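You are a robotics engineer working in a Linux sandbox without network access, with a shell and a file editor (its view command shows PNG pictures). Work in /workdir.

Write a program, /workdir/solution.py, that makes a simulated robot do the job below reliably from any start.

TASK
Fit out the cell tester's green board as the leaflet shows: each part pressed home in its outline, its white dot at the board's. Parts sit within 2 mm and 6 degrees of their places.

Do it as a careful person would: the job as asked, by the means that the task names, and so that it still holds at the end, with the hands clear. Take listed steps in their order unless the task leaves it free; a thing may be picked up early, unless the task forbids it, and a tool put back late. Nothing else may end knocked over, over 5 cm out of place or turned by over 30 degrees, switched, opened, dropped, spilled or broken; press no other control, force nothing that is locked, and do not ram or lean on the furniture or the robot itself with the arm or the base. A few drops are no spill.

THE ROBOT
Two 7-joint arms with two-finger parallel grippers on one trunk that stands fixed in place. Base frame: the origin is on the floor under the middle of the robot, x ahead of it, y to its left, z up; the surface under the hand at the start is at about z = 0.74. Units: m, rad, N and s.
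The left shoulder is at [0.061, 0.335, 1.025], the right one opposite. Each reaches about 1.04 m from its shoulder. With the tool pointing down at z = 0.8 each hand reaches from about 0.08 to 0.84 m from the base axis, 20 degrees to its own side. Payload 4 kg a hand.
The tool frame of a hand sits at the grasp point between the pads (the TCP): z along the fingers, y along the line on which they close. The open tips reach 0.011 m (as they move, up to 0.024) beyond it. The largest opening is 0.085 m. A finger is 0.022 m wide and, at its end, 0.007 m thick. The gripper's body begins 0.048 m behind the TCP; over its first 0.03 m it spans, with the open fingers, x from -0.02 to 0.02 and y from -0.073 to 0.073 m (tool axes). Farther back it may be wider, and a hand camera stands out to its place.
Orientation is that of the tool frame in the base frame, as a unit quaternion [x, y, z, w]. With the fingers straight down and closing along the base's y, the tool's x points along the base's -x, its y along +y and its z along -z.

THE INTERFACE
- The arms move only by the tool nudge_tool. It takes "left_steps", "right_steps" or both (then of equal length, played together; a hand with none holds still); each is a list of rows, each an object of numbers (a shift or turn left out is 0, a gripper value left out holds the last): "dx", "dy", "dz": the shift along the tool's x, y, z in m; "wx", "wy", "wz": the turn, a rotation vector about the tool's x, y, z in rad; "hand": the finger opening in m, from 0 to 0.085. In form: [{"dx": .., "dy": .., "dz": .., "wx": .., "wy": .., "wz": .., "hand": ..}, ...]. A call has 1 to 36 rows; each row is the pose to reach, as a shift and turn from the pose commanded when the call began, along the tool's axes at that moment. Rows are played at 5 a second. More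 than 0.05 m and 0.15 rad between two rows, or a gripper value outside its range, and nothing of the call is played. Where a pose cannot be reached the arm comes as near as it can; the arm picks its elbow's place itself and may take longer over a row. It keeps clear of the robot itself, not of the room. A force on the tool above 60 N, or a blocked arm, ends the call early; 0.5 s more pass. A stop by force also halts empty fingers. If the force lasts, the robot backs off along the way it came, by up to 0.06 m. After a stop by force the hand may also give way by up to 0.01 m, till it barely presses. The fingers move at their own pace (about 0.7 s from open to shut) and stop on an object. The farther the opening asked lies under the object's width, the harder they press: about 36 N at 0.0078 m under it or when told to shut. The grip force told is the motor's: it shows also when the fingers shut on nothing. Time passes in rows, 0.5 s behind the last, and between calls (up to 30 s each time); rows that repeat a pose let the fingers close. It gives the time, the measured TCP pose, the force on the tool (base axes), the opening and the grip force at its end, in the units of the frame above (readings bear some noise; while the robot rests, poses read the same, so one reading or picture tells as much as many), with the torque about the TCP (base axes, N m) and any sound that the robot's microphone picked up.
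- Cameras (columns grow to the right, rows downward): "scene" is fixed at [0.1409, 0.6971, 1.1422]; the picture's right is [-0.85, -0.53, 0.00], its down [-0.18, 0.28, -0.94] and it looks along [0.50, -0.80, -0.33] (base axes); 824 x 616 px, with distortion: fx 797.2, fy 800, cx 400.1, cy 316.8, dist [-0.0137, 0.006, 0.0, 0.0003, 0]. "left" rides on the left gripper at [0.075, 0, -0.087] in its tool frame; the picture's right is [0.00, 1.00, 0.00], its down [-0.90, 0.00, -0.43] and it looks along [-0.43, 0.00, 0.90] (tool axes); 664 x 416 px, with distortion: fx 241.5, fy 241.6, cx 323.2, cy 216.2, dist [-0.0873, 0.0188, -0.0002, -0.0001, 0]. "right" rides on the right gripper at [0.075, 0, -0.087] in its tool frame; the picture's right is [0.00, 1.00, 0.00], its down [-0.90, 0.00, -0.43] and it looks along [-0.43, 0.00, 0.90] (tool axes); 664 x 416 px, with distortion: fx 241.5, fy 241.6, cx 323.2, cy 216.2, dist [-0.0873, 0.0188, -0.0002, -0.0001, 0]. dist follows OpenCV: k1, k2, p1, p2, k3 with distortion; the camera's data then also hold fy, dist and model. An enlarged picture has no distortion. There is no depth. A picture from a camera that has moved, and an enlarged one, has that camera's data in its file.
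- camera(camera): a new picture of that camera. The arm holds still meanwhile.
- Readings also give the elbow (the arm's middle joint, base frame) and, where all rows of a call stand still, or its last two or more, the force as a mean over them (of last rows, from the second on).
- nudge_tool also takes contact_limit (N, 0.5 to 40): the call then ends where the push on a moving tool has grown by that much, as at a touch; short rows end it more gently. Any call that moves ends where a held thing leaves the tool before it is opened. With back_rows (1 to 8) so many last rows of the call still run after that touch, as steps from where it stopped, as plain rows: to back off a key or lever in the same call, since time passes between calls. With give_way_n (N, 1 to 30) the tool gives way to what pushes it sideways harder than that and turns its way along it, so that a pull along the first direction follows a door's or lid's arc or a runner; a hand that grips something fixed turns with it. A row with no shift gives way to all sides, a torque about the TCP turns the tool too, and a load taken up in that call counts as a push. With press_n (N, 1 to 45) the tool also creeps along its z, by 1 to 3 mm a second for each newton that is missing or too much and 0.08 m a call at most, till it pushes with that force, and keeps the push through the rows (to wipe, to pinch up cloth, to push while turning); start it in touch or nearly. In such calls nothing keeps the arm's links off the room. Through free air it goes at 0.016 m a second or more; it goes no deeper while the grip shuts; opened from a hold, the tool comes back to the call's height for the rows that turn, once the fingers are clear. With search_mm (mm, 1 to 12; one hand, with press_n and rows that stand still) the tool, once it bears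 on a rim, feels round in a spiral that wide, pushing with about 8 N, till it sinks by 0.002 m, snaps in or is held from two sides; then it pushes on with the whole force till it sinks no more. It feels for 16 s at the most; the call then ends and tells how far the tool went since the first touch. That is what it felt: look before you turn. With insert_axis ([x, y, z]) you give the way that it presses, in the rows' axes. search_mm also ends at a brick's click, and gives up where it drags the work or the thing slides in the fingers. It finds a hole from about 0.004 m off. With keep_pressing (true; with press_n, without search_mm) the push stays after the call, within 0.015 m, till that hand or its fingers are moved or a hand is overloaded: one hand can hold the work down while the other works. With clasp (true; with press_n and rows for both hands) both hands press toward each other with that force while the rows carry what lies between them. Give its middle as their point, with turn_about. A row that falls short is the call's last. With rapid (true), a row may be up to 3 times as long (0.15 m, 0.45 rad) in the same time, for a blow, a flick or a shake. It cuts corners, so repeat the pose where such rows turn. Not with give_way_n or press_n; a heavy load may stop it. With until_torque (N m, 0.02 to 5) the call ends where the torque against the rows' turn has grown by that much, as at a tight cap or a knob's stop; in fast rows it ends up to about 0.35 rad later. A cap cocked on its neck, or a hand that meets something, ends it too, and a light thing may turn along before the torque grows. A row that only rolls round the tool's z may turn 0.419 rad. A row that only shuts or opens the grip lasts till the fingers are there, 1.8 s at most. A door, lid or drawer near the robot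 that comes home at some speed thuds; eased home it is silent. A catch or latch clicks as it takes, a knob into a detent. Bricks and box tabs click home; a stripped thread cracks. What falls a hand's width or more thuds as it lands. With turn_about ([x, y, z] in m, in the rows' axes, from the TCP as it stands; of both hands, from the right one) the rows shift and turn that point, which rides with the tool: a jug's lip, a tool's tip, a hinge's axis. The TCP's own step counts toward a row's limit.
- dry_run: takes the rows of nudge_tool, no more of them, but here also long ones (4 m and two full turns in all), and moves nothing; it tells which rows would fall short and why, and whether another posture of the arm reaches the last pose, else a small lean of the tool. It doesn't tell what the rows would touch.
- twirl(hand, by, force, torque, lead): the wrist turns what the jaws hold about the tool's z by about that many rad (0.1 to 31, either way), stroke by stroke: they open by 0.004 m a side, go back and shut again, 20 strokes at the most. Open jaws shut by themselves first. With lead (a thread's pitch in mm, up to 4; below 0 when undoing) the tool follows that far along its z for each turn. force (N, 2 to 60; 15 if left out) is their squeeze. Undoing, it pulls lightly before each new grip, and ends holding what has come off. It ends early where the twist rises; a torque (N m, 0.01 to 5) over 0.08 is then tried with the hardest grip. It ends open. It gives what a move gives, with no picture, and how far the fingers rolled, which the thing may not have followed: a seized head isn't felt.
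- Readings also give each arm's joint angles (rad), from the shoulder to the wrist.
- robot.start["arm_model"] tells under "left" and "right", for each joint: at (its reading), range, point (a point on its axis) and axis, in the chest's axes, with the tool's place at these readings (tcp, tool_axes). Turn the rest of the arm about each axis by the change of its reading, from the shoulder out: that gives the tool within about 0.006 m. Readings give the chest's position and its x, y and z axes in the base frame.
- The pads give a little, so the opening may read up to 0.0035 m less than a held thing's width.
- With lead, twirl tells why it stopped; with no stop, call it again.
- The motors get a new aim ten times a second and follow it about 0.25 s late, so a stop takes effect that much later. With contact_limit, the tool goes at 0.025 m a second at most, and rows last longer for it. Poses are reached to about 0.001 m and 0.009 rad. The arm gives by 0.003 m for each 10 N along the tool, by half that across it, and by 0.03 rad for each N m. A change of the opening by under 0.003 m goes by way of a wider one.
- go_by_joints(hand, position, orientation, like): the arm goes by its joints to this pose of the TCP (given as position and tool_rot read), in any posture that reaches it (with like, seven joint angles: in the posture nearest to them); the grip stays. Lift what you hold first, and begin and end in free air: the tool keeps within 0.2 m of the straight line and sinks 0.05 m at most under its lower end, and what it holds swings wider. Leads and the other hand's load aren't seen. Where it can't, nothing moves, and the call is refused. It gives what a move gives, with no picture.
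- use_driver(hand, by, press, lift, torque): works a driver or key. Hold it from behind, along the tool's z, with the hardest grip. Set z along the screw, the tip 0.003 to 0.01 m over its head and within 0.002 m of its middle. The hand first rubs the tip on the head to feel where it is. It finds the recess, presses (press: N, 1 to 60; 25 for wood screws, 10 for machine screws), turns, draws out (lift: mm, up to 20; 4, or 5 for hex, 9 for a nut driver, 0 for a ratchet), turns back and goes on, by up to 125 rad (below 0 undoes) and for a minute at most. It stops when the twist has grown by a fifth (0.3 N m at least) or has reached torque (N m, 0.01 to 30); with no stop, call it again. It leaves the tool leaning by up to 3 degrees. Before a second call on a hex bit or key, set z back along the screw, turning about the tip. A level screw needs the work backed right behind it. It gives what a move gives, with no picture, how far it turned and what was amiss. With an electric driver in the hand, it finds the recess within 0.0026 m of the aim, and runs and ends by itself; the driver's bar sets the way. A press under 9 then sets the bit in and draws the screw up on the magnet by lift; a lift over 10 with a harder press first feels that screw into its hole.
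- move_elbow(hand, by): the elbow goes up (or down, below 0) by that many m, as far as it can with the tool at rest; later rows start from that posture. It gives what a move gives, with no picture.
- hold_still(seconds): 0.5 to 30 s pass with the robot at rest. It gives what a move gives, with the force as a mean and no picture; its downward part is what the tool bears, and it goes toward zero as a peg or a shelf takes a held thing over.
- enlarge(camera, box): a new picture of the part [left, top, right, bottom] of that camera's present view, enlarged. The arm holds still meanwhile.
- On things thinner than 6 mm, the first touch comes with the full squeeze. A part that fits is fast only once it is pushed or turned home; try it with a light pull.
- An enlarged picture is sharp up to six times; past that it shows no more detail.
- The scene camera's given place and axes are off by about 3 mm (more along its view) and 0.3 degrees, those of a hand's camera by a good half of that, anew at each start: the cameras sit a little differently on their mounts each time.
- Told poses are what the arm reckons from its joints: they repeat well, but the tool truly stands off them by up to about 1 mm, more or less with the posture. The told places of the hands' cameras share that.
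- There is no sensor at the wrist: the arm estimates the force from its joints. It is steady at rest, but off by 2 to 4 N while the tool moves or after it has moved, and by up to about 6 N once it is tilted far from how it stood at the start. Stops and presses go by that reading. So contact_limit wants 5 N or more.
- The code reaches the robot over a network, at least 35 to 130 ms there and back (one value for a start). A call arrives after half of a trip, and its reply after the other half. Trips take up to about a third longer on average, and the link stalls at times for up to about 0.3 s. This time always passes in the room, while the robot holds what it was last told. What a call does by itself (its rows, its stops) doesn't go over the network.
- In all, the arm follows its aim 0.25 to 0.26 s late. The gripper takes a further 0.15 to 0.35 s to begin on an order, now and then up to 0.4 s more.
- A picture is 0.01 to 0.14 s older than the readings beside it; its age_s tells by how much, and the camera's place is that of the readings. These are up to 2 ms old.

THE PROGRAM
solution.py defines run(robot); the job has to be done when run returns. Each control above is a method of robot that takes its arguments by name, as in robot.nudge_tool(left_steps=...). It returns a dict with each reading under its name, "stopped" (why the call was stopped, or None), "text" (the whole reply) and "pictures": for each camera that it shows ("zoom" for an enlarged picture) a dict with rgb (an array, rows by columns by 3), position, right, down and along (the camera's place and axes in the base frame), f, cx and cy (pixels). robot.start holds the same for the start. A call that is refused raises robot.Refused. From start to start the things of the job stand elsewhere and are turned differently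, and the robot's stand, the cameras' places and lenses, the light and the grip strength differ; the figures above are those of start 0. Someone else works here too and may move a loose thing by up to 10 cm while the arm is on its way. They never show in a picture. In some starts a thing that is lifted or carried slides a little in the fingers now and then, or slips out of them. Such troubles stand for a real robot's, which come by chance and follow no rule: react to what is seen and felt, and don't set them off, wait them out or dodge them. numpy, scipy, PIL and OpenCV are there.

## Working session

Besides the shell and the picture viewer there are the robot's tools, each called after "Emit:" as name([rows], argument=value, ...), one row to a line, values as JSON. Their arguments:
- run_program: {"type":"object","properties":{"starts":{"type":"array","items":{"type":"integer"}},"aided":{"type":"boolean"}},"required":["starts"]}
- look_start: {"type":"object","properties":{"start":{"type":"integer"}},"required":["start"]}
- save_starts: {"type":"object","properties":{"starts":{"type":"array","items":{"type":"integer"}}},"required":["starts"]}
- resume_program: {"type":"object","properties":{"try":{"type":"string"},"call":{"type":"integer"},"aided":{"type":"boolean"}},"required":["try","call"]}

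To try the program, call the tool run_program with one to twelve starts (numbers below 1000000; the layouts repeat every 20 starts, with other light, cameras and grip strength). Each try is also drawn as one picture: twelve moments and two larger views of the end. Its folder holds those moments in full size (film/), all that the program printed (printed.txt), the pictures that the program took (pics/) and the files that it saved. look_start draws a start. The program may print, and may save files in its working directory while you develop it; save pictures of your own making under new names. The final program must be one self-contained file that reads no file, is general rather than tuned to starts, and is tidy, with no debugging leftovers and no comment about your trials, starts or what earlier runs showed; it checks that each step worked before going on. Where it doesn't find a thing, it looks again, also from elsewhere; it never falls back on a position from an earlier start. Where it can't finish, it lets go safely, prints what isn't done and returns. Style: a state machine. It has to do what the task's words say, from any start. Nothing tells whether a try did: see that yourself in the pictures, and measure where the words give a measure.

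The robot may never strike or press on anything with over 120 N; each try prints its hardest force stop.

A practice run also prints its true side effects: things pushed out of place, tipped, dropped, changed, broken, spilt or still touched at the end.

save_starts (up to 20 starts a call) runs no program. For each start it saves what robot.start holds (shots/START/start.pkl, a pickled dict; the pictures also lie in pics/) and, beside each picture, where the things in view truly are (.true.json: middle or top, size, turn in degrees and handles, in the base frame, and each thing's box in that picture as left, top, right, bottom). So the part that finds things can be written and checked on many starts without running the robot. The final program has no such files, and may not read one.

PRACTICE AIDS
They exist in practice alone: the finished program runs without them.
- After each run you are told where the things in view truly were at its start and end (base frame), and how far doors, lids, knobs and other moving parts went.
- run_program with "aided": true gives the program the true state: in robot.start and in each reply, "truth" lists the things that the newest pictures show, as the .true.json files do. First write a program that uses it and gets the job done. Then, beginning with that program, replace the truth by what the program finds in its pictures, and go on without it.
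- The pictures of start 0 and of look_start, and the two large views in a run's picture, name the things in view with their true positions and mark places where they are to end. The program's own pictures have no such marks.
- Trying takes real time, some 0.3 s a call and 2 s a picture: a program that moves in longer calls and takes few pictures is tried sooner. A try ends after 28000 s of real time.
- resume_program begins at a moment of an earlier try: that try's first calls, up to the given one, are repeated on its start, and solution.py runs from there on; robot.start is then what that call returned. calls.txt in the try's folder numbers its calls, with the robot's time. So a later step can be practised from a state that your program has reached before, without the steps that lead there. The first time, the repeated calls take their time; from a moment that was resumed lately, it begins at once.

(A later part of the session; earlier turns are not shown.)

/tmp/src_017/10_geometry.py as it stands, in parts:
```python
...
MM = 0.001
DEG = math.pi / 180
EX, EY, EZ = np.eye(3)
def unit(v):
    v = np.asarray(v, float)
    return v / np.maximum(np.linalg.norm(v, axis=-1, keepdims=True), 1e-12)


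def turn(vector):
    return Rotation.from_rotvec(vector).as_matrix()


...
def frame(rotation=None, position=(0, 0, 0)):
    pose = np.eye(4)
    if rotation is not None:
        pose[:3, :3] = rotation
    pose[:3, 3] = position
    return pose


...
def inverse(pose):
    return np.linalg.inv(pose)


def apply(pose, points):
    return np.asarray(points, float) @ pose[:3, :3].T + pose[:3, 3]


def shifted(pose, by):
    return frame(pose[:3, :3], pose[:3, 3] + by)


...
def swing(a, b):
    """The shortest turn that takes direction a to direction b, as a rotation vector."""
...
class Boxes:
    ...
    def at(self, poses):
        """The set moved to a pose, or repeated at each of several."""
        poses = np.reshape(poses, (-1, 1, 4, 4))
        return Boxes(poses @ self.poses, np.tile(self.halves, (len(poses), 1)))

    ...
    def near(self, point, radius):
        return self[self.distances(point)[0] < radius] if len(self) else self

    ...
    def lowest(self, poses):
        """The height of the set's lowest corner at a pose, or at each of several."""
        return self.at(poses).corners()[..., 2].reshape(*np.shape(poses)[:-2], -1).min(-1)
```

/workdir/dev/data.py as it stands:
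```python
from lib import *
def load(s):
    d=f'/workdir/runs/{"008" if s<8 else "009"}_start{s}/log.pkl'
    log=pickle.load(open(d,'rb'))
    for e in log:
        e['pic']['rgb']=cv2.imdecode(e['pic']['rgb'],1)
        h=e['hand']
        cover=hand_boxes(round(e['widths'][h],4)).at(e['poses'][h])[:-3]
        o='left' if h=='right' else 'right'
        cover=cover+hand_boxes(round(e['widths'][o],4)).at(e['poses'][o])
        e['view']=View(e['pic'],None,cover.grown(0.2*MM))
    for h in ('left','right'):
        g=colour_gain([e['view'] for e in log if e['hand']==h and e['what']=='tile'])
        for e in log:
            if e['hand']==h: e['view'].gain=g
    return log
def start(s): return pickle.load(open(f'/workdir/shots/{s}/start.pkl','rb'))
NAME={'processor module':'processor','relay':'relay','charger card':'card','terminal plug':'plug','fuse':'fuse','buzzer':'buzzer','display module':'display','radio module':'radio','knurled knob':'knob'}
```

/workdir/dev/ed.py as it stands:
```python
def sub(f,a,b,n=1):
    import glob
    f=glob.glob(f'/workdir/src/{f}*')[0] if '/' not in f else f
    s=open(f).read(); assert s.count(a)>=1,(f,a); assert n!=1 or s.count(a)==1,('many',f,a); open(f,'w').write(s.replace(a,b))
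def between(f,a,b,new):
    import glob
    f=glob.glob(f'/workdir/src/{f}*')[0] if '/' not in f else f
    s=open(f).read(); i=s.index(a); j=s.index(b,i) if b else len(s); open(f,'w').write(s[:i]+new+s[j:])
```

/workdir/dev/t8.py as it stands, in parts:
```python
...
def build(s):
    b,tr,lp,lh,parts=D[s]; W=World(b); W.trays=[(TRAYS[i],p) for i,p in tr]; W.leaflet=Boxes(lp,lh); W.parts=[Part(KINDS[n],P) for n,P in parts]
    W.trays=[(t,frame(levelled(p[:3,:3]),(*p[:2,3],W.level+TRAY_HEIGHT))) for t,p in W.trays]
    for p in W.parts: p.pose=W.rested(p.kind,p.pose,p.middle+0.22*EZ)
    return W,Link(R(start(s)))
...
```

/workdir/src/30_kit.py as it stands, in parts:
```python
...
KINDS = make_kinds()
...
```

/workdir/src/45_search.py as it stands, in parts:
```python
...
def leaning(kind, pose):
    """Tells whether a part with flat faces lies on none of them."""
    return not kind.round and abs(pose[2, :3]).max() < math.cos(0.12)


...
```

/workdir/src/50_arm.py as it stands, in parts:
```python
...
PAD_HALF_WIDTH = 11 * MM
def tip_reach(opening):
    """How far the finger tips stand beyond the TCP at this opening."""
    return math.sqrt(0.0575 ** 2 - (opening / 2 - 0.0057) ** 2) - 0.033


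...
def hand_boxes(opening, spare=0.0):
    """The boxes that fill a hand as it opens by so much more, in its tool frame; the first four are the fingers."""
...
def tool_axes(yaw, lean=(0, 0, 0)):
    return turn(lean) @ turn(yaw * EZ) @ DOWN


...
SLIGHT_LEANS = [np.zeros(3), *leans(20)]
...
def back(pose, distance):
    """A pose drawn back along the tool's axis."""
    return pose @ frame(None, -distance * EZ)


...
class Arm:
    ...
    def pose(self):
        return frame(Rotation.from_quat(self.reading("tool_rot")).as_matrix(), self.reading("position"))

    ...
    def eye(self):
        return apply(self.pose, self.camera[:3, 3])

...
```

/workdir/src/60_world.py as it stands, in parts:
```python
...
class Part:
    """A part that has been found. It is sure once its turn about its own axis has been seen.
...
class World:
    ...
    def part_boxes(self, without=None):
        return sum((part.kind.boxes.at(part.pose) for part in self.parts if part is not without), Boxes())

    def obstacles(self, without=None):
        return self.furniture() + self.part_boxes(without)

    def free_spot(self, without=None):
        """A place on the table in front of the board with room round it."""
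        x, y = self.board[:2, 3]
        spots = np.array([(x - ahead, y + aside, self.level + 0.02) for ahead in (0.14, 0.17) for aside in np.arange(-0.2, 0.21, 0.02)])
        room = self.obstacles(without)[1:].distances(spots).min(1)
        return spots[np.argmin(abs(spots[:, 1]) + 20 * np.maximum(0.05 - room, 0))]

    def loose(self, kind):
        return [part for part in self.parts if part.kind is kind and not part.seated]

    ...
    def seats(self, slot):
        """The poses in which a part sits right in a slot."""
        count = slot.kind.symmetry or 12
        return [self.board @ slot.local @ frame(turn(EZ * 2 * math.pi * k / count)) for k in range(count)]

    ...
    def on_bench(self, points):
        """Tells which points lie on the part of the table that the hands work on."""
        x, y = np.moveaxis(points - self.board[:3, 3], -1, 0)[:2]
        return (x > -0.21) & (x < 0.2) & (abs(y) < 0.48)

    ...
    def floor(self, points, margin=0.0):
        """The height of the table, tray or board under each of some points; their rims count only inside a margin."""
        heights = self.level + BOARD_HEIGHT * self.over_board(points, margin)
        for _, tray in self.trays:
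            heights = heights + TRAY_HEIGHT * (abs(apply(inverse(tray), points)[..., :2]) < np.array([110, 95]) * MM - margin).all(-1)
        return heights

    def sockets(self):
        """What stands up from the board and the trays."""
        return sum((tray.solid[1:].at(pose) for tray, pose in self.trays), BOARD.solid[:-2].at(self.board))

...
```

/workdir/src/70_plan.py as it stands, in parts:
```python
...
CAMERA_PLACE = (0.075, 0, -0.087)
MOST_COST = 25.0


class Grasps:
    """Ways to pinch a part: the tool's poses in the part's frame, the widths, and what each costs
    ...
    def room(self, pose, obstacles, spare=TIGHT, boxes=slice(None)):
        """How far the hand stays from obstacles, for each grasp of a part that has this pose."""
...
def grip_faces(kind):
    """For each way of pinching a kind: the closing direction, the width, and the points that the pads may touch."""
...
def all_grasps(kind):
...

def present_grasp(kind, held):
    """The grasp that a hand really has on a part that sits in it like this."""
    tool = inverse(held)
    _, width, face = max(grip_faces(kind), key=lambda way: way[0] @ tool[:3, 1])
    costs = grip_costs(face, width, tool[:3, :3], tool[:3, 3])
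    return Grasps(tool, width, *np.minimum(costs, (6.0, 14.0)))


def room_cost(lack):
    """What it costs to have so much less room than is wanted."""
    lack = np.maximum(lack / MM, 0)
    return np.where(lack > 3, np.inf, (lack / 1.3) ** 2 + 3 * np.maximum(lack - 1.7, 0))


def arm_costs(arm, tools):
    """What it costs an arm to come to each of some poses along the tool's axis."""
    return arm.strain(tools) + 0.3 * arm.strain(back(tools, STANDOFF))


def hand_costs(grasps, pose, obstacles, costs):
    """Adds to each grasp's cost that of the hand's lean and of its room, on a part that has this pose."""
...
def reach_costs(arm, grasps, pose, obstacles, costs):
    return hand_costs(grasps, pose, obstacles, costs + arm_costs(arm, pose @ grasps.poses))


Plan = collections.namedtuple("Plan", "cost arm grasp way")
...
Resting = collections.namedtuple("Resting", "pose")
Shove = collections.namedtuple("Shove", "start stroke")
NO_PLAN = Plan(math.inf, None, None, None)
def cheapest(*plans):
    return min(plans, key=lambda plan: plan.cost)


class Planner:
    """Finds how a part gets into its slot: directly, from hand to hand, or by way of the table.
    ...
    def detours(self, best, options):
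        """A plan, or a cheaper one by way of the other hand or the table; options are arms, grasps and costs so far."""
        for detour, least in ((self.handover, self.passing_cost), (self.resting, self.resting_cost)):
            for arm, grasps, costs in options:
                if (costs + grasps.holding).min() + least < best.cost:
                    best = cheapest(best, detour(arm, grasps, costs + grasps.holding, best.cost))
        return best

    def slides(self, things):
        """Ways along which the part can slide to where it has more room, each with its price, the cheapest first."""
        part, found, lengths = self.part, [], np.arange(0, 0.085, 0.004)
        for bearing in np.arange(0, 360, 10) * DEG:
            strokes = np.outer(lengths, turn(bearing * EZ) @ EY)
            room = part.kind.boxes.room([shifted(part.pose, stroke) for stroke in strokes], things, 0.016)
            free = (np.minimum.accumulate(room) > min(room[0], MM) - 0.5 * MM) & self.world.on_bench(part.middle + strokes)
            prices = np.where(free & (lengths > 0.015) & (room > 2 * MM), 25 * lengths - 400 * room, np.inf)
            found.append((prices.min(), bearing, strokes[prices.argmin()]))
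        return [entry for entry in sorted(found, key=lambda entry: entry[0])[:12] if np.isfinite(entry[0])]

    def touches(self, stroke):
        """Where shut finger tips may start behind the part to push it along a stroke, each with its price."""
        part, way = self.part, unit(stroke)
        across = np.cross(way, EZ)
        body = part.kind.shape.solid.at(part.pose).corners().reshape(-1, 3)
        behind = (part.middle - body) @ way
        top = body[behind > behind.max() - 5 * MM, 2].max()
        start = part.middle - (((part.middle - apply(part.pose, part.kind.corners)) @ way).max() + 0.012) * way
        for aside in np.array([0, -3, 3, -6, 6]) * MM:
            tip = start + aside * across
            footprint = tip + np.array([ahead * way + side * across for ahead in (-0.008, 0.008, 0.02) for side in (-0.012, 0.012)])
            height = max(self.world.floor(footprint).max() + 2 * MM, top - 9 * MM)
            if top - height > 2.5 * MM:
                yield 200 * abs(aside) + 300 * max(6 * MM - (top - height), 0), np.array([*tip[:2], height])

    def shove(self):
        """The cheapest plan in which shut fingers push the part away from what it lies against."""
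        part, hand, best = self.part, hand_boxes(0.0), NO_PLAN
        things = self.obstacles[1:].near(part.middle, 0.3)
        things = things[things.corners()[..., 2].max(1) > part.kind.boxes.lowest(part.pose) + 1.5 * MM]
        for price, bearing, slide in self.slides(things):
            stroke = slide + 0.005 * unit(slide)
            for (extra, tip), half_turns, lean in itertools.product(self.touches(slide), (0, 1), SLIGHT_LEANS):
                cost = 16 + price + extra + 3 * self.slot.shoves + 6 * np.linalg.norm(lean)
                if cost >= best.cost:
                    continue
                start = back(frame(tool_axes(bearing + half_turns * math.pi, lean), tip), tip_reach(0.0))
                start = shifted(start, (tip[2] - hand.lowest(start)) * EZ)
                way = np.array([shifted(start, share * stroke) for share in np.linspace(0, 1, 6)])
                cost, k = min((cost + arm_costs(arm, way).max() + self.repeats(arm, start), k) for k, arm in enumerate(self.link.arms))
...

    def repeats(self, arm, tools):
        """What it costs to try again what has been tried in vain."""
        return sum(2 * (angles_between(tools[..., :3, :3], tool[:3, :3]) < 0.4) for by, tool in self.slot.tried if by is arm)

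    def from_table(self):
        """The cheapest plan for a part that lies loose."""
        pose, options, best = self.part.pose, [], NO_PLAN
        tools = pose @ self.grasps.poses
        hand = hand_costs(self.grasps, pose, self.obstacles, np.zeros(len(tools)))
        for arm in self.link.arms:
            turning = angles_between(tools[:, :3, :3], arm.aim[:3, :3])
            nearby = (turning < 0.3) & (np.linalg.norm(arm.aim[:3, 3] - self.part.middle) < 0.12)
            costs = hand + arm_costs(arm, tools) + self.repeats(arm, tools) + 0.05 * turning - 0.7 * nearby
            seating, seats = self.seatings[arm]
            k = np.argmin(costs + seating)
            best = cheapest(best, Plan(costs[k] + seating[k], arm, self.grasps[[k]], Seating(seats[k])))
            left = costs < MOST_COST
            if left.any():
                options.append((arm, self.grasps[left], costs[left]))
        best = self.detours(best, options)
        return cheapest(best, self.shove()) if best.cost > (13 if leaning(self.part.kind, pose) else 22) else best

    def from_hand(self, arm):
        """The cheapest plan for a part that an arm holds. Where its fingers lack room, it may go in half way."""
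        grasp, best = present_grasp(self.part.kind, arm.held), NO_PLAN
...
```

```bash
cd /workdir; sed -n '1,94p' src/50_arm.py; cat dev/t8.py | head -50
```

```text
# ---------------------------------------------------------------- the arms

DOWN = np.diag([-1.0, 1.0, -1.0])
WIDE = 0.085
PAD_HALF_WIDTH = 11 * MM


def tip_reach(opening):
    """How far the finger tips stand beyond the TCP at this opening."""
    return math.sqrt(0.0575 ** 2 - (opening / 2 - 0.0057) ** 2) - 0.033


@functools.lru_cache(maxsize=512)
def hand_boxes(opening, spare=0.0):
    """The boxes that fill a hand as it opens by so much more, in its tool frame; the first four are the fingers."""
    inner, outer, tip = opening / 2 / MM, (opening + spare) / 2 / MM, tip_reach(opening) / MM
    parts = [((-11, inner, tip - 37.5), (11, outer + 6.9, tip)),
             ((-7, inner + 6.9, tip - 45), (7, outer + 13.8, tip - 6.5)),
             ((-14, inner, tip - 62), (14, outer + 24, tip - 38)),
             ((-20, inner - 2, -60), (20, min(outer + 45, 75), tip - 47))]
    sides = [np.array(part) * (1, side, 1) for part in parts for side in (-1, 1)]
    return Boxes.between(*sides, ((-20, -75, -100), (20, 75, -48)), ((-40, -45, -140), (40, 45, -62)),
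                         ((-62, -22, -125), (-30, 22, -70)), ((-48, -48, -200), (90, 48, -135)),
                         ((-48, -48, -360), (48, 48, -200)), ((55, -24, -120), (102, 24, -78)))


def pad_shape(opening):
    """The edges of the two pads that a hand's own camera sees."""
    w, tip = opening / 2 / MM, tip_reach(opening) / MM
    shape = Shape()
    for side in (-1, 1):
        inward = -side * EY
        for x, y, a, b in ((11, w, EX, inward), (11, w + 1.55, EX, EX), (11, w + 6.6, EX, -inward), (-11, w, -EX, inward)):
            shape.add_edge(shape.along((x, side * y, tip - 36), (x, side * y, tip - 6)), EZ, a, b)
        shape.add_edge(shape.along((6, side * (w + 0.5), tip - 5), (6, side * (w + 6.2), tip - 5)), EY, EX, EZ, 5)
        shape.add_edge(shape.along((11, side * (w + 2), tip - 37.5), (11, side * (w + 6.2), tip - 37.5)), EY, EX, -EZ)
        shape.add_edge(shape.along((-6, side * w, tip), (5, side * w, tip)), EX, EZ, inward)
    return shape


def tool_axes(yaw, lean=(0, 0, 0)):
    return turn(lean) @ turn(yaw * EZ) @ DOWN


def leans(angle):
    return [turn(bearing * DEG * EZ) @ EX * angle * DEG for bearing in range(0, 360, 45)]


SLIGHT_LEANS = [np.zeros(3), *leans(20)]


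def lean_and_yaw(axes):
    lean = swing(-EZ, axes[:, 2])
    upright = turn(-lean) @ axes @ DOWN
    return lean, math.atan2(upright[1, 0], upright[0, 0])


def wrapped(angle):
    return (angle + math.pi) % (2 * math.pi) - math.pi


def straight(start, end, step=0.048, angle=0.14):
    """Poses along the straight way between two poses, without the first."""
    shift, spin = end[:3, 3] - start[:3, 3], turn_vector(end[:3, :3] @ start[:3, :3].T)
    count = max(1, math.ceil(max(np.linalg.norm(shift) / step, np.linalg.norm(spin) / angle)))
    return [frame(turn(spin * k / count) @ start[:3, :3], start[:3, 3] + shift * k / count) for k in range(1, count + 1)]


def back(pose, distance):
    """A pose drawn back along the tool's axis."""
    return pose @ frame(None, -distance * EZ)


class Trouble(Exception):
    """A step did not work out."""


class Arm:
    """One arm with its hand and camera. Poses are those of the TCP as the arm tells them.

    load is the part in the hand, if any. Its pose in the tool frame was reckoned as taken when the
    fingers closed, and has last been seen as held.
    """

    def __init__(self, link, name):
        self.link, self.name = link, name
        self.side = 1 if name == "left" else -1
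        self.aim = self.pose
        self.lens = link.robot.start["pictures"][name]
        self.camera = inverse(self.pose) @ View(self.lens).pose
        self.calibrated = self.resting = False
        self.gain = 1.0
        self.load = self.held = self.taken = None
        model = link.robot.start["arm_model"][name]
from data import *
import time
class R:
    def __init__(s,st): s.start=st
D={**pickle.load(open('v/w0.pkl','rb')),**pickle.load(open('v/w10.pkl','rb'))}
def build(s):
    b,tr,lp,lh,parts=D[s]; W=World(b); W.trays=[(TRAYS[i],p) for i,p in tr]; W.leaflet=Boxes(lp,lh); W.parts=[Part(KINDS[n],P) for n,P in parts]
    W.trays=[(t,frame(levelled(p[:3,:3]),(*p[:2,3],W.level+TRAY_HEIGHT))) for t,p in W.trays]
    for p in W.parts: p.pose=W.rested(p.kind,p.pose,p.middle+0.22*EZ)
    return W,Link(R(start(s)))
def desc(g,k):
    T=g.poses[0]; ax='x' if abs(T[0,1])>0.9 else 'y' if abs(T[1,1])>0.9 else 'r'
    return f'{ax}{np.degrees(np.arccos(-T[2,2])):.0f}'
def chain(W,L,part,slot):
    o=''; slot.rests=0
    for k in range(4):
        t=time.time(); cl=part.pose[2,:3] if abs(part.pose[2,2])<0.99 else EX
        p=Planner(W,L,part,slot,cl).from_table(); star=''
        if isinstance(p.way,Shove): return o+f' shove{p.cost:.1f} {p.way.stroke*1e3} h{(apply(p.way.start,tip_reach(0)*EZ)[2]-W.level)*1e3:.1f} {time.time()-t:.1f}s',1,0
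        if not np.isfinite(p.cost): o+=' FAIL'; break
        o+=f' {p.arm.name[0]}{type(p.way).__name__[0]}{p.cost:.1f}{star}'+desc(p.grasp,part.kind)
        if isinstance(p.way,Handover): o+='>'+desc(p.way.grasp,part.kind)
        if time.time()-t>6: o+=f'({time.time()-t:.0f}s)'
        if not isinstance(p.way,Resting): break
        part.pose=p.way.pose; slot.rests+=1
    return o,k,p.cost
if __name__=='__main__':
  print({k:len(all_grasps(v)) for k,v in KINDS.items()})
  for s in map(int,sys.argv[1].split(',')):
    W,L=build(s); out=[]; t0=time.time()
    for slot in W.slots:
        c=W.loose(slot.kind)
        if not c: out.append(slot.kind.name+' none'); continue
        part=max(c,key=lambda p:p.pose[1,3])
        o,k,c=chain(W,L,part,slot)
        part.pose=W.seats(slot)[0]; part.seated=True; slot.part=part
        if k or c>4 or '-a' in sys.argv: out.append(slot.kind.name[:4]+o)
    print(s,f'{time.time()-t0:.0f}s',' | '.join(out),flush=True)
```

```bash
cd /workdir; cat dev/lib.py | head -30; cat dev/ed.py; ls dev; sed -n '/^class Boxes/,$p' src/10_geometry.py; nproc
```

```text
import glob,sys,pickle,os
_d=os.path.dirname(os.path.dirname(os.path.abspath(__file__)))
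for _f in sorted(glob.glob(_d+'/src/*.py')): exec(compile(open(_f).read(),_f,'exec'))
from u import mont,gam
np.set_printoptions(precision=2,suppress=True,linewidth=160)
def draw(view,items,sc=1,crop=None,g=0.7):
    im=cv2.resize(gam(view.rgb,g),None,fx=sc,fy=sc,interpolation=cv2.INTER_CUBIC)
    allp=[]
    for shape,pose in items:
        rows,pts,d,off,cl=match_edges(shape,pose,view,0.5*MM)
        if not len(rows): continue
        px=view.project(pts)[0]; allp.append(px)
        for p,o,c in zip(px,off,cl):
            ok=c>0.3 and abs(o)<0.25*MM
            cv2.circle(im,tuple(int(round(((x+.5)*sc-.5)*16)) for x in p),14,(0,255,255) if ok else (255,0,255),-1,cv2.LINE_AA,4)
    if crop and allp:
        a=np.vstack(allp); c=((a.min(0)+a.max(0))/2*sc).astype(int)
        im=cv2.getRectSubPix(im,crop,tuple(map(float,c)))
    return im
def dimfit(build,par,groups,fixed=(),reaches=(1.5,1,.6,.4,.4,.3),view_hold=None,sig=1.0):
    """groups: list of [pose, views]; fits the named dimensions together with the poses"""
    names=[k for k in par if k not in fixed]; par=dict(par)
    for reach in reaches:
        sh=build(par); ds=[]
        for k in names:
            s2=build({**par,k:par[k]+1e-4})
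            ds.append(s2 if s2.edges.shape==sh.edges.shape else sh)
        H=np.eye(len(names))/sig**2; g=np.zeros(len(names)); st=[]
        for G in groups:
            G[0]=fit(sh,G[0],G[1],(reach,reach),hold=FREE if len(G)<3 else G[2],prior=None if len(G)<4 else G[3])
def sub(f,a,b,n=1):
    import glob
    f=glob.glob(f'/workdir/src/{f}*')[0] if '/' not in f else f
    s=open(f).read(); assert s.count(a)>=1,(f,a); assert n!=1 or s.count(a)==1,('many',f,a); open(f,'w').write(s.replace(a,b))
def between(f,a,b,new):
    import glob
    f=glob.glob(f'/workdir/src/{f}*')[0] if '/' not in f else f
    s=open(f).read(); i=s.index(a); j=s.index(b,i) if b else len(s); open(f,'w').write(s[:i]+new+s[j:])
acc.py
base.py
build.sh
data.py
e1.py
e2.py
e3.py
e4.py
e5.py
e6.py
ed.py
harness.py
lib.py
m1.py
m2.py
m3.py
m4.py
m5.py
m6.py
mont.py
show.py
sum.py
t1.py
t2.py
t3.py
t4.py
t5.py
t6.py
t7.py
t8.py
track.py
u.py
class Boxes:
    """A set of oriented boxes."""

    def __init__(self, poses=(), halves=()):
        self.poses = np.reshape(poses, (-1, 4, 4)).astype(float)
        self.halves = np.reshape(halves, (-1, 3)).astype(float)

    @staticmethod
    def between(*corner_pairs):
        """Boxes along the axes, from pairs of opposite corners in mm."""
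        pairs = np.array(corner_pairs, float) * MM
        return Boxes([frame(None, p.mean(0)) for p in pairs], abs(pairs[:, 1] - pairs[:, 0]) / 2)

    def __len__(self):
        return len(self.halves)

    def __add__(self, other):
        return Boxes(np.concatenate([self.poses, other.poses]), np.concatenate([self.halves, other.halves]))

    def __getitem__(self, chosen):
        return Boxes(self.poses[chosen], self.halves[chosen])

    def at(self, poses):
        """The set moved to a pose, or repeated at each of several."""
        poses = np.reshape(poses, (-1, 1, 4, 4))
        return Boxes(poses @ self.poses, np.tile(self.halves, (len(poses), 1)))

    def grown(self, by):
        return Boxes(self.poses, np.maximum(self.halves + by, 1e-5))

    def corners(self):
        signs = np.array(list(itertools.product((-1, 1), repeat=3)))
        local = signs * self.halves[:, None]
        return local @ self.poses[:, :3, :3].transpose(0, 2, 1) + self.poses[:, None, :3, 3]

    def distances(self, points):
        """Distance of each point to each box."""
        local = (np.reshape(points, (1, -1, 3)) - self.poses[:, None, :3, 3]) @ self.poses[:, :3, :3]
        return np.linalg.norm(np.maximum(abs(local) - self.halves[:, None], 0), axis=-1).T

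    def near(self, point, radius):
        return self[self.distances(point)[0] < radius] if len(self) else self

    def hide(self, points, eye):
        """Tells for each point whether a box lies between it and the eye."""
        if not len(self) or not len(points):
            return np.zeros(len(points), bool)
        axes, centres = self.poses[:, :3, :3], self.poses[:, None, :3, 3]
        start = (points[None] - centres) @ axes
        ray = (eye - centres) @ axes - start
        ray[abs(ray) < 1e-12] = 1e-12
        middle, reach = -start / ray, self.halves[:, None] / abs(ray)
        enter, leave = (middle - reach).max(2), (middle + reach).min(2)
        return ((enter < leave) & (leave > 0) & (enter < 1)).any(0)

    def clearances(self, other, enough):
        """For each box, a lower bound of its distance to another set; below 0 where they overlap."""
        least = np.full(len(self), float(enough))
        if not len(self) or not len(other):
            return least
        near = other.distances(self.poses[:, :3, 3]) < (np.linalg.norm(self.halves, axis=1) + enough)[:, None]
        near &= (self.distances(other.poses[:, :3, 3]) < (np.linalg.norm(other.halves, axis=1) + enough)[:, None]).T
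        i, j = np.nonzero(near)
        a, b = self.poses[i, :3, :3].transpose(0, 2, 1), other.poses[j, :3, :3].transpose(0, 2, 1)
        crossed = np.cross(a[:, :, None], b[:, None] + 1e-5).reshape(-1, 9, 3)
        axes = np.concatenate([a, b, unit(crossed)], 1)
        apart = abs(axes @ (other.poses[j, :3, 3] - self.poses[i, :3, 3])[..., None])
        apart -= abs(axes @ a.transpose(0, 2, 1)) @ self.halves[i][..., None]
        apart -= abs(axes @ b.transpose(0, 2, 1)) @ other.halves[j][..., None]
        np.minimum.at(least, i, apart[..., 0].max(1))
        return least

    def room(self, poses, other, enough=0.01):
        """For each of several poses, how far this set stays there from another."""
        poses = np.reshape(poses, (-1, 4, 4))
        found = [self.at(poses[k:k + 200]).clearances(other, enough).reshape(-1, len(self)).min(1)
                 for k in range(0, len(poses), 200)]
        return np.concatenate(found) if found else np.zeros(0)

    def lowest(self, poses):
        """The height of the set's lowest corner at a pose, or at each of several."""
        return self.at(poses).corners()[..., 2].reshape(*np.shape(poses)[:-2], -1).min(-1)


2
```

```bash
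cd /workdir; cat > dev/t9.py <<'E'
"""random lying poses on the board: t9.py kind n [seed]"""
from t8 import *
name=sys.argv[1]; N=int(sys.argv[2]); rng=np.random.default_rng(int(sys.argv[3]) if len(sys.argv)>3 else 0)
kind=KINDS[name]; res=[]
for it in range(N):
    s=int(rng.integers(20)); W,L=build(s)
    ks=[k for k,sl in enumerate(W.slots) if sl.kind is kind]; k=rng.choice(ks); slot=W.slots[k]
    for sl in W.slots[:k]:
        c=W.loose(sl.kind); p=max(c,key=lambda p:p.pose[1,3]) if c else Part(sl.kind,np.eye(4))
        if not c: W.parts.append(p)
        p.pose=W.seats(sl)[0]; p.seated=True; sl.part=p
    c=W.loose(kind)
    if not c: continue
    part=c[0]
    while True:
        up=[EY,-EY][rng.integers(2)] if name in('card','fuse','plug','relay','buzzer','knob') else EZ
        Rm=turn(rng.uniform(0,6.28)*EZ)@turn(swing(up,EZ))
        P=frame(Rm,apply(W.board,(rng.uniform(-.1,.1),rng.uniform(-.07,.07),0))-Rm@kind.middle); P=shifted(P,(W.board[2,3]-kind.boxes.lowest(P))*EZ)
        if kind.boxes.room(P,W.sockets()+W.part_boxes(part))[0]>0: break
    part.pose=P; o=''; t=time.time(); loc=apply(inverse(W.board),part.middle)[:2]*1e3
    for n in range(4):
        p=Planner(W,L,part,slot,part.pose[2,:3]+0.05*EX).from_table()
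        if isinstance(p.way,Shove):
            o+=f' sh{p.cost:.0f}'; slot.shoves+=1; part.pose=shifted(part.pose,p.way.stroke-0.004*unit(p.way.stroke))
            part.pose=shifted(part.pose,(W.floor(part.middle)-kind.boxes.lowest(part.pose))*EZ); continue
        o+=' FAIL' if not p.arm else f' {type(p.way).__name__[0]}{p.cost:.0f}'; break
    res.append(o)
    if 'sh' in o or 'FAIL' in o: print(it,s,k,loc.round(0),o,f'{time.time()-t:.0f}s',flush=True)
print(name,len(res),'direct',sum('sh' not in o and 'FAIL' not in o for o in res),'fail',sum('FAIL' in o or o.split()[-1].startswith('sh') for o in res))
E
cd /workdir; time python3 dev/t9.py card 60
```

```text
1 10 4 [-75.  24.]  FAIL 0s
3 12 4 [ 38. -16.]  FAIL 0s
4 17 3 [91. -0.]  FAIL 0s
7 16 3 [ 31. -32.]  FAIL 1s
11 19 4 [-67.  24.]  FAIL 1s
13 2 3 [ 40. -29.]  FAIL 1s
14 5 6 [63. 70.]  FAIL 1s
15 5 4 [-34.  62.]  FAIL 1s
17 4 6 [ 98. -33.]  FAIL 1s
18 0 4 [15. 68.]  FAIL 0s
21 3 3 [ -5. -34.]  FAIL 1s
22 6 3 [ 36. -18.]  FAIL 1s
24 3 4 [35.  8.]  FAIL 0s
27 12 4 [-35.  30.]  FAIL 1s
28 15 5 [-29. -39.]  FAIL 1s
29 16 4 [-23.  16.]  FAIL 0s
31 19 3 [-8. 63.]  FAIL 1s
32 8 6 [-94.  23.]  FAIL 1s
41 13 4 [-15. -35.]  FAIL 0s
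44 12 4 [-23. -29.]  FAIL 0s
45 11 6 [-12.  22.]  FAIL 1s
46 15 3 [36. 29.]  FAIL 1s
47 3 4 [ 42. -22.]  FAIL 1s
50 13 3 [ 90. -26.]  FAIL 1s
52 14 5 [-56.  28.]  FAIL 1s
53 1 6 [ 6. 21.]  FAIL 1s
54 13 5 [32. 15.]  FAIL 1s
55 10 5 [-15.  22.]  FAIL 1s
56 0 6 [35. 29.]  FAIL 1s
58 18 5 [-26. -37.]  FAIL 0s
59 7 3 [-25. -37.]  FAIL 1s
card 60 direct 29 fail 31
real	0m40.635s
user	0m38.172s
sys	0m2.150s
```

```bash
cd /workdir; cp -r src /tmp/src_020; cat > /tmp/e.py <<'E'
import sys; sys.path.insert(0,'/workdir/dev')
from ed import *
between('70','    def slides(self, things):','    def repeats(self','''    def slides(self, things):
        """Ways along which the part can slide to where it has more room, each with its price, the cheapest first."""
        part, found, lengths = self.part, [], np.arange(0, 0.085, 0.004)
        upright = (part.pose @ self.grasps.poses)[:, 2, 2] < -0.98
        grasps = self.grasps[np.argsort(np.where(upright, self.grasps.holding, np.inf))[:min(upright.sum(), 150):6]]
        for bearing in np.arange(0, 360, 10) * DEG:
            strokes = np.outer(lengths, turn(bearing * EZ) @ EY)
            poses = np.array([shifted(part.pose, stroke) for stroke in strokes])
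            room = part.kind.boxes.room(poses, things, 0.016)
            free = (np.minimum.accumulate(room) > min(room[0], MM) - 0.5 * MM) & self.world.on_bench(part.middle + strokes)
            prices = np.where(free & (lengths > 0.007), 25 * lengths - 250 * room, np.inf)
            for k in np.argsort(prices)[:4]:
                if np.isfinite(prices[k]):
                    fingers = grasps.room(poses[k], things, boxes=slice(0, 4)).max(initial=0.0)
                    found.append((prices[k] - 500 * np.clip(fingers, -0.003, 0.005), bearing, strokes[k]))
        return sorted(found, key=lambda entry: entry[0])

    def touches(self, bearing):
        """Poses from which shut fingers can push the part along a bearing, and their prices."""
        part, pads = self.part, hand_boxes(0.0)[:2]
        way, across = turn(bearing * EZ)[:, 1], turn(bearing * EZ)[:, 0]
        body = part.kind.boxes.at(part.pose)
        corners = body.corners()
        points = np.concatenate([(share * corners[:, :, None] + (1 - share) * corners[:, None]).reshape(-1, 3) for share in (0.25, 0.5)])
        behind, beside = (part.middle - points) @ way, (points - part.middle) @ across
        tools, prices = [], []
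        for quarters, aside, space in itertools.product(range(4), np.array([0, -3, 3, -6, 6, -9, 9]) * MM, (4 * MM, 2 * MM)):
            depth, breadth = np.roll((0.007, PAD_HALF_WIDTH), quarters)
            faced = abs(beside - aside) < breadth + MM
            if not faced.any():
                continue
            top = points[faced & (behind > behind[faced].max() - 5 * MM), 2].max()
            tip = part.middle - (behind[faced].max() + depth + space) * way + aside * across
            floor = self.world.floor(tip + np.array([a * way + b * across for a in (-depth, depth, 0.02) for b in (-breadth, breadth)])).max()
            tip[2] = max(floor + (2 * MM if top > floor + 6 * MM else SKIM), top - 9 * MM)
            for lean in SLIGHT_LEANS:
                tools.append(back(frame(tool_axes(bearing + quarters * math.pi / 2, lean), tip), tip_reach(0.0)))
                tools[-1][2, 3] += tip[2] - pads.lowest(tools[-1])
                prices.append(200 * abs(aside) + 300 * max(6 * MM - top + tip[2], 0) - 300 * space + quarters % 2 + 6 * np.linalg.norm(lean))
        tools = np.array(tools)
        ahead = frame(None, 0.009 * way + SKIM * EZ) @ tools
        fitting = (pads.room(tools, body) > MM) & (pads.room(ahead, body) < 0)
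        return tools[fitting], np.array(prices)[fitting]

    def shove(self):
        """The cheapest plan in which shut fingers push the part away from what it lies against."""
        part, hand, best, starts = self.part, hand_boxes(0.0), NO_PLAN, {}
        things = self.obstacles[1:].near(part.middle, 0.3)
        things = things[things.corners()[..., 2].max(1) > part.kind.boxes.lowest(part.pose) + 1.5 * MM]
        for price, bearing, slide in self.slides(things):
            price += 18 + 3 * self.slot.shoves
            if price - 1.5 > best.cost:
                break
            if bearing not in starts:
                tools, costs = self.touches(bearing)
                starts[bearing] = tools, costs + room_cost(1.5 * MM - hand.room(tools, things))
            (tools, costs), stroke = starts[bearing], slide + 0.004 * unit(slide)
            for k in np.argsort(costs)[:10]:
                if price + costs[k] < best.cost:
                    way = np.array([shifted(tools[k], share * stroke) for share in np.linspace(0, 1, 6)])
                    cost = price + costs[k] + room_cost(1.5 * MM - hand.room(way[1:], things).min())
                    best = cheapest(best, *(Plan(cost + arm_costs(arm, way).max() + self.repeats(arm, tools[k]), arm, None, Shove(tools[k], stroke))
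                                            for arm in self.link.arms))
        return best

''')
sub('70','MOST_COST = 25.0','MOST_COST = 25.0\nSKIM = 0.6 * MM')
E
python3 /tmp/e.py; time python3 dev/t9.py card 60
```

```text
1 10 4 [-75.  24.]  sh13 H17 2s
3 12 4 [ 38. -16.]  sh18 FAIL 4s
4 17 3 [91. -0.]  sh29 H13 2s
7 16 3 [ 31. -32.]  sh16 sh19 sh22 sh25 10s
9 0 5 [96. 10.]  sh15 sh22 sh25 sh22 10s
11 19 4 [-67.  24.]  sh13 sh19 sh21 sh23 7s
13 2 3 [ 40. -29.]  sh17 sh20 sh22 sh26 9s
14 5 6 [63. 70.]  sh16 FAIL 7s
15 5 4 [-34.  62.]  FAIL 2s
16 7 3 [-21.  69.]  sh13 sh23 sh18 sh31 10s
17 4 6 [ 98. -33.]  sh12 sh18 H15 4s
18 0 4 [15. 68.]  FAIL 3s
19 14 4 [23. 27.]  sh18 sh21 sh24 sh26 8s
20 6 5 [39. 27.]  sh16 sh18 sh21 sh24 5s
21 3 3 [ -5. -34.]  sh17 H13 2s
22 6 3 [ 36. -18.]  sh17 sh20 sh21 sh25 7s
24 3 4 [35.  8.]  sh17 sh21 sh22 H24 8s
26 7 3 [-71. -68.]  sh16 sh20 sh19 H13 4s
27 12 4 [-35.  30.]  sh22 sh21 sh25 sh27 3s
28 15 5 [-29. -39.]  sh18 sh21 sh24 sh28 5s
29 16 4 [-23.  16.]  sh28 sh20 sh23 sh26 5s
31 19 3 [-8. 63.]  sh17 FAIL 5s
32 8 6 [-94.  23.]  sh12 H16 1s
33 16 3 [ 30. -32.]  sh16 H13 2s
35 17 6 [ 5. 64.]  sh15 sh24 FAIL 5s
41 13 4 [-15. -35.]  sh17 sh21 sh23 sh27 4s
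42 17 3 [-99.  23.]  sh12 sh22 sh23 sh24 10s
44 12 4 [-23. -29.]  sh27 sh21 sh34 H19 4s
45 11 6 [-12.  22.]  sh17 sh20 sh23 sh26 8s
46 15 3 [36. 29.]  sh19 sh21 sh22 sh25 5s
47 3 4 [ 42. -22.]  sh18 sh18 H16 4s
48 11 3 [ 37. -19.]  sh17 sh19 sh23 sh26 8s
50 13 3 [ 90. -26.]  sh14 sh29 sh36 sh35 8s
52 14 5 [-56.  28.]  sh13 sh16 sh18 sh21 8s
53 1 6 [ 6. 21.]  sh17 H17 2s
54 13 5 [32. 15.]  sh17 H18 3s
55 10 5 [-15.  22.]  sh17 sh20 sh23 sh27 4s
56 0 6 [35. 29.]  sh22 sh20 sh23 sh27 6s
57 15 3 [31. -5.]  sh15 sh19 sh24 sh27 7s
58 18 5 [-26. -37.]  sh17 H14 2s
59 7 3 [-25. -37.]  sh18 sh20 sh24 sh26 4s
card 60 direct 19 fail 28
real	3m51.049s
user	3m39.409s
sys	0m11.252s
```

```bash
cd /workdir; cat > /tmp/e.py <<'E'
import sys; sys.path.insert(0,'/workdir/dev')
from ed import *
between('70','    def slides(self, things):','    def touches(self','''    def slides(self, things):
        """Ways along which the part can slide to where it has more room, each with its price, the cheapest first."""
        part, found, lengths = self.part, [], np.arange(0, 0.085, 0.004)
        for bearing in np.arange(0, 360, 10) * DEG:
            strokes = np.outer(lengths, turn(bearing * EZ) @ EY)
            room = part.kind.boxes.room([shifted(part.pose, stroke) for stroke in strokes], things, 0.016)
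            free = (np.minimum.accumulate(room) > min(room[0], MM) - 0.5 * MM) & self.world.on_bench(part.middle + strokes)
            prices = np.where(free & (lengths > 0.007) & (room > room[0] + 1.5 * MM), 25 * lengths - 400 * room, np.inf)
            found.append((prices.min(), bearing, strokes[prices.argmin()]))
        return sorted((entry for entry in found if np.isfinite(entry[0])), key=lambda entry: entry[0])

''')
sub('70','''def present_grasp(kind, held):
    """The grasp that a hand really has on a part that sits in it like this."""
    tool = inverse(held)
    _, width, face = max(grip_faces(kind), key=lambda way: way[0] @ tool[:3, 1])
''','''def corner_grasps(kind, pose):
    """Ways to pinch a part that has this pose from corner to corner. They do for no more than carrying it."""
    corners, found = apply(pose, kind.corners), []
    for yaw in np.arange(0, 360, 10) * DEG:
        axes = tool_axes(yaw)
        ends = corners @ axes
        first, last = (ends[abs(ends[:, 1] - end) < 0.3 * MM] for end in (ends[:, 1].min(), ends[:, 1].max()))
        width, (across, _, _) = round(np.ptp(ends[:, 1]), 3), abs(last.mean(0) - first.mean(0))
        place = (first.mean(0) + last.mean(0)) / 2
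        place[2] = min(max(first[:, 2].min(), last[:, 2].min()) + 7 * MM, ends[:, 2].max() - 0.2 * MM) - tip_reach(width)
        slack = PAD_HALF_WIDTH - 2.5 * MM - across / 2
        if slack > 0 and across < 0.55 * width:
            for shift in (0, -slack, slack):
                tool = inverse(pose) @ frame(axes, axes @ (place + shift * EX))
                found.append((tool, width, 4 + 8 * across / width + 150 * abs(shift), math.inf))
    return Grasps(*map(np.array, zip(*found))) if found else all_grasps(kind)[:0]


def present_grasp(kind, held):
    """The grasp that a hand really has on a part that sits in it like this."""
    tool = inverse(held)
    closing, width, face = max(grip_faces(kind), key=lambda way: way[0] @ tool[:3, 1])
    if closing @ tool[:3, 1] < math.cos(9 * DEG) and not kind.round:
        return Grasps(tool, round(np.ptp(kind.corners @ tool[:3, 1]), 3), 6.0, math.inf)
''')
sub('70','''        best = self.detours(best, options)
        return cheapest(best, self.shove()) if best.cost > (13 if leaning(self.part.kind, pose) else 22) else best
''','''        best = self.detours(best, options)
        if best.cost > (13 if leaning(self.part.kind, pose) else 22):
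            best = cheapest(best, self.carry(), self.shove())
        return best
''')
sub('70','''    def slides(self, things):''','''    def carry(self):
        """The cheapest plan in which the part is taken by its corners, and laid where there is room round it."""
        pose, spot, best = self.part.pose, self.world.free_spot(self.part), NO_PLAN
        grasps = corner_grasps(self.part.kind, pose)
        for arm in self.link.arms if len(grasps) and np.linalg.norm((spot - self.part.middle)[:2]) > 0.04 else ():
            costs = reach_costs(arm, grasps, pose, self.obstacles, grasps.holding) + self.repeats(arm, pose @ grasps.poses)
            best = cheapest(best, Plan(4 + costs.min(), arm, grasps[[costs.argmin()]], Carry()))
        return best

    def slides(self, things):''')
sub('70','Shove = collections','Carry = collections.namedtuple("Carry", "")\nShove = collections')
E
python3 /tmp/e.py; python3 - <<'E'
import sys; sys.path.insert(0,'/workdir/dev')
from ed import *
sub('/workdir/dev/t9.py',"if 'sh' in o or 'FAIL' in o:","if 'sh' in o or 'FAIL' in o or '-a' in sys.argv:")
sub('/workdir/dev/t9.py',"print(name,len(res),","print(name,len(res),'carry',sum('C' in o for o in res),")
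E
time python3 dev/t9.py card 60
```

```text
11 19 4 [-67.  24.]  sh13 C16 2s
14 5 6 [63. 70.]  sh16 FAIL 4s
15 5 4 [-34.  62.]  FAIL 1s
17 4 6 [ 98. -33.]  sh12 sh18 H15 3s
18 0 4 [15. 68.]  FAIL 2s
28 15 5 [-29. -39.]  sh19 H19 1s
31 19 3 [-8. 63.]  sh17 FAIL 3s
32 8 6 [-94.  23.]  sh12 H16 1s
42 17 3 [-99.  23.]  sh12 C15 3s
52 14 5 [-56.  28.]  sh13 C16 1s
57 15 3 [31. -5.]  sh15 C16 2s
card 60 carry 34 direct 49 fail 4
real	1m15.499s
user	1m11.343s
sys	0m3.867s
```

```bash
cd /workdir; cat > /tmp/e.py <<'E'
import sys; sys.path.insert(0,'/workdir/dev')
from ed import *
sub('/workdir/dev/t9.py',"    part.pose=P; o=''","""    if '-o' in sys.argv and str(it) not in sys.argv[sys.argv.index('-o')+1].split(','): continue
    if '-o' in sys.argv:
        g=corner_grasps(kind,P); ob=W.obstacles(part); print(W.board[:3,3],apply(P,kind.middle),len(g),np.sort(g.room(P,ob))[-5:]*1e3,[np.sort(arm_costs(a,P@g.poses))[:3] for a in L.arms],np.sort(hand_costs(g,P,ob,g.holding))[:5])
    part.pose=P; o=''""")
E
python3 /tmp/e.py; python3 dev/t9.py card 32 0 -o 14,15,18,31
```

```text
[ 0.75 -0.12  0.76] [ 0.82 -0.18  0.76] 90 [0.25 0.25 0.25 0.25 0.25] [array([inf, inf, inf]), array([inf, inf, inf])] [ 9.67  9.67 10.16 10.16 10.6 ]
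14 5 6 [63. 70.]  sh16 FAIL 4s
[ 0.75 -0.12  0.76] [ 0.81 -0.09  0.76] 96 [0.25 0.25 0.25 0.25 0.25] [array([inf, inf, inf]), array([inf, inf, inf])] [ 8.88  8.88  9.98  9.98 10.08]
15 5 4 [-34.  62.]  FAIL 1s
[ 0.7  -0.07  0.76] [ 0.77 -0.08  0.76] 84 [0.25 0.25 0.25 0.25 0.25] [array([inf, inf, inf]), array([inf, inf, inf])] [10.07 10.07 11.04 11.04 11.45]
18 0 4 [15. 68.]  FAIL 2s
[ 0.65 -0.02  0.76] [ 0.71 -0.01  0.76] 84 [0.25 0.25 0.25 0.25 0.25] [array([inf, inf, inf]), array([inf, inf, inf])] [10.39 10.39 11.36 11.36 12.34]
31 19 3 [-8. 63.]  sh17 FAIL 3s
card 4 carry 0 direct 0 fail 4
```

```bash
cd /workdir; cat > /tmp/e.py <<'E'
import sys; sys.path.insert(0,'/workdir/dev')
from ed import *
between('70','def corner_grasps(','def present_grasp(','''def corner_grasps(kind, pose):
    """Ways to pinch a part that has this pose from corner to corner. They do for no more than carrying it."""
    corners, found = apply(pose, kind.corners), []
    for yaw, lean in itertools.product(np.arange(0, 360, 6) * DEG, np.array([0, -10, 10, -20, 20, -30, 30]) * DEG):
        axes = tool_axes(yaw) @ turn(lean * EY)
        x, y, z = (corners @ axes).T
        ends = [abs(y - end) < 0.3 * MM for end in (y.min(), y.max())]
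        sides, tops = np.array([x[end].mean() for end in ends]), np.array([z[end].min() for end in ends])
        width, slack = round(np.ptp(y), 3), PAD_HALF_WIDTH - 2 * MM - np.ptp(sides) / 2
        for shift in (0, -slack, slack) if slack > 0 and np.ptp(sides) < 0.55 * width else ():
            tip = axes @ (sides.mean() + shift, (y.min() + y.max()) / 2, tops.max())
            depth = min((tip[2] - PAD_HALF_WIDTH * abs(math.sin(lean)) - corners[:, 2].min()) / math.cos(lean), 7 * MM)
            if depth > 1.2 * MM:
                tool = inverse(pose) @ back(frame(axes, tip), tip_reach(width) - depth)
                found.append((tool, width, 4 + 8 * np.ptp(sides) / width + 150 * abs(shift) + 4 * abs(lean), math.inf))
    return Grasps(*map(np.array, zip(*found))) if found else all_grasps(kind)[:0]


''')
E
python3 /tmp/e.py; python3 dev/t9.py card 32 0 -o 14,15,18,31 | cut -c1-250;  time python3 dev/t9.py card 60 1
```

```text
[ 0.75 -0.12  0.76] [ 0.82 -0.18  0.76] 252 [0.1  0.1  0.2  0.2  0.55] [array([inf, inf, inf]), array([0., 0., 0.])] [ 9.57  9.87  9.87 10.33 10.33]
[ 0.75 -0.12  0.76] [ 0.81 -0.09  0.76] 194 [0.05 0.05 0.05 0.05 0.05] [array([0.3, 0.5, inf]), array([0.  , 0.  , 0.09])] [10.04 10.04 10.44 10.44 11.28]
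[ 0.7  -0.07  0.76] [ 0.77 -0.08  0.76] 194 [0.05 0.05 0.05 0.05 0.05] [array([0.76, 1.04, 1.54]), array([0.  , 0.  , 0.02])] [11.31 11.31 11.86 11.86 12.05]
[ 0.65 -0.02  0.76] [ 0.71 -0.01  0.76] 190 [0.05 0.05 0.05 0.05 0.05] [array([0., 0., 0.]), array([0., 0., 0.])] [11.25 11.25 11.81 11.81 12.4 ]
card 4 carry 4 direct 4 fail 0
0 9 5 [ 90. -26.]  sh14 C16 3s
2 8 5 [-99.  20.]  sh12 sh21 H17 3s
6 12 6 [-1. 66.]  sh13 FAIL 3s
7 10 6 [-39.  70.]  sh13 FAIL 3s
12 9 6 [93. 69.]  sh12 H15 3s
14 17 6 [58. 70.]  sh13 FAIL 3s
16 1 3 [-14. -31.]  sh17 C18 1s
17 8 3 [-69.  66.]  sh14 FAIL 3s
22 3 5 [77. 70.]  sh13 H22 2s
26 13 4 [24. 18.]  sh16 H14 2s
32 19 4 [90. 20.]  sh13 H15 2s
35 17 4 [ 31. -12.]  sh15 C15 2s
36 11 5 [-97.  19.]  sh12 sh29 H17 3s
38 2 3 [ 28. -15.]  sh16 H13 3s
46 5 6 [-79.  66.]  FAIL 2s
52 13 3 [ 20. -64.]  sh12 FAIL 3s
57 13 6 [96. 16.]  sh13 C16 2s
card 60 carry 29 direct 43 fail 6
real	1m35.212s
user	1m28.782s
sys	0m4.892s
```

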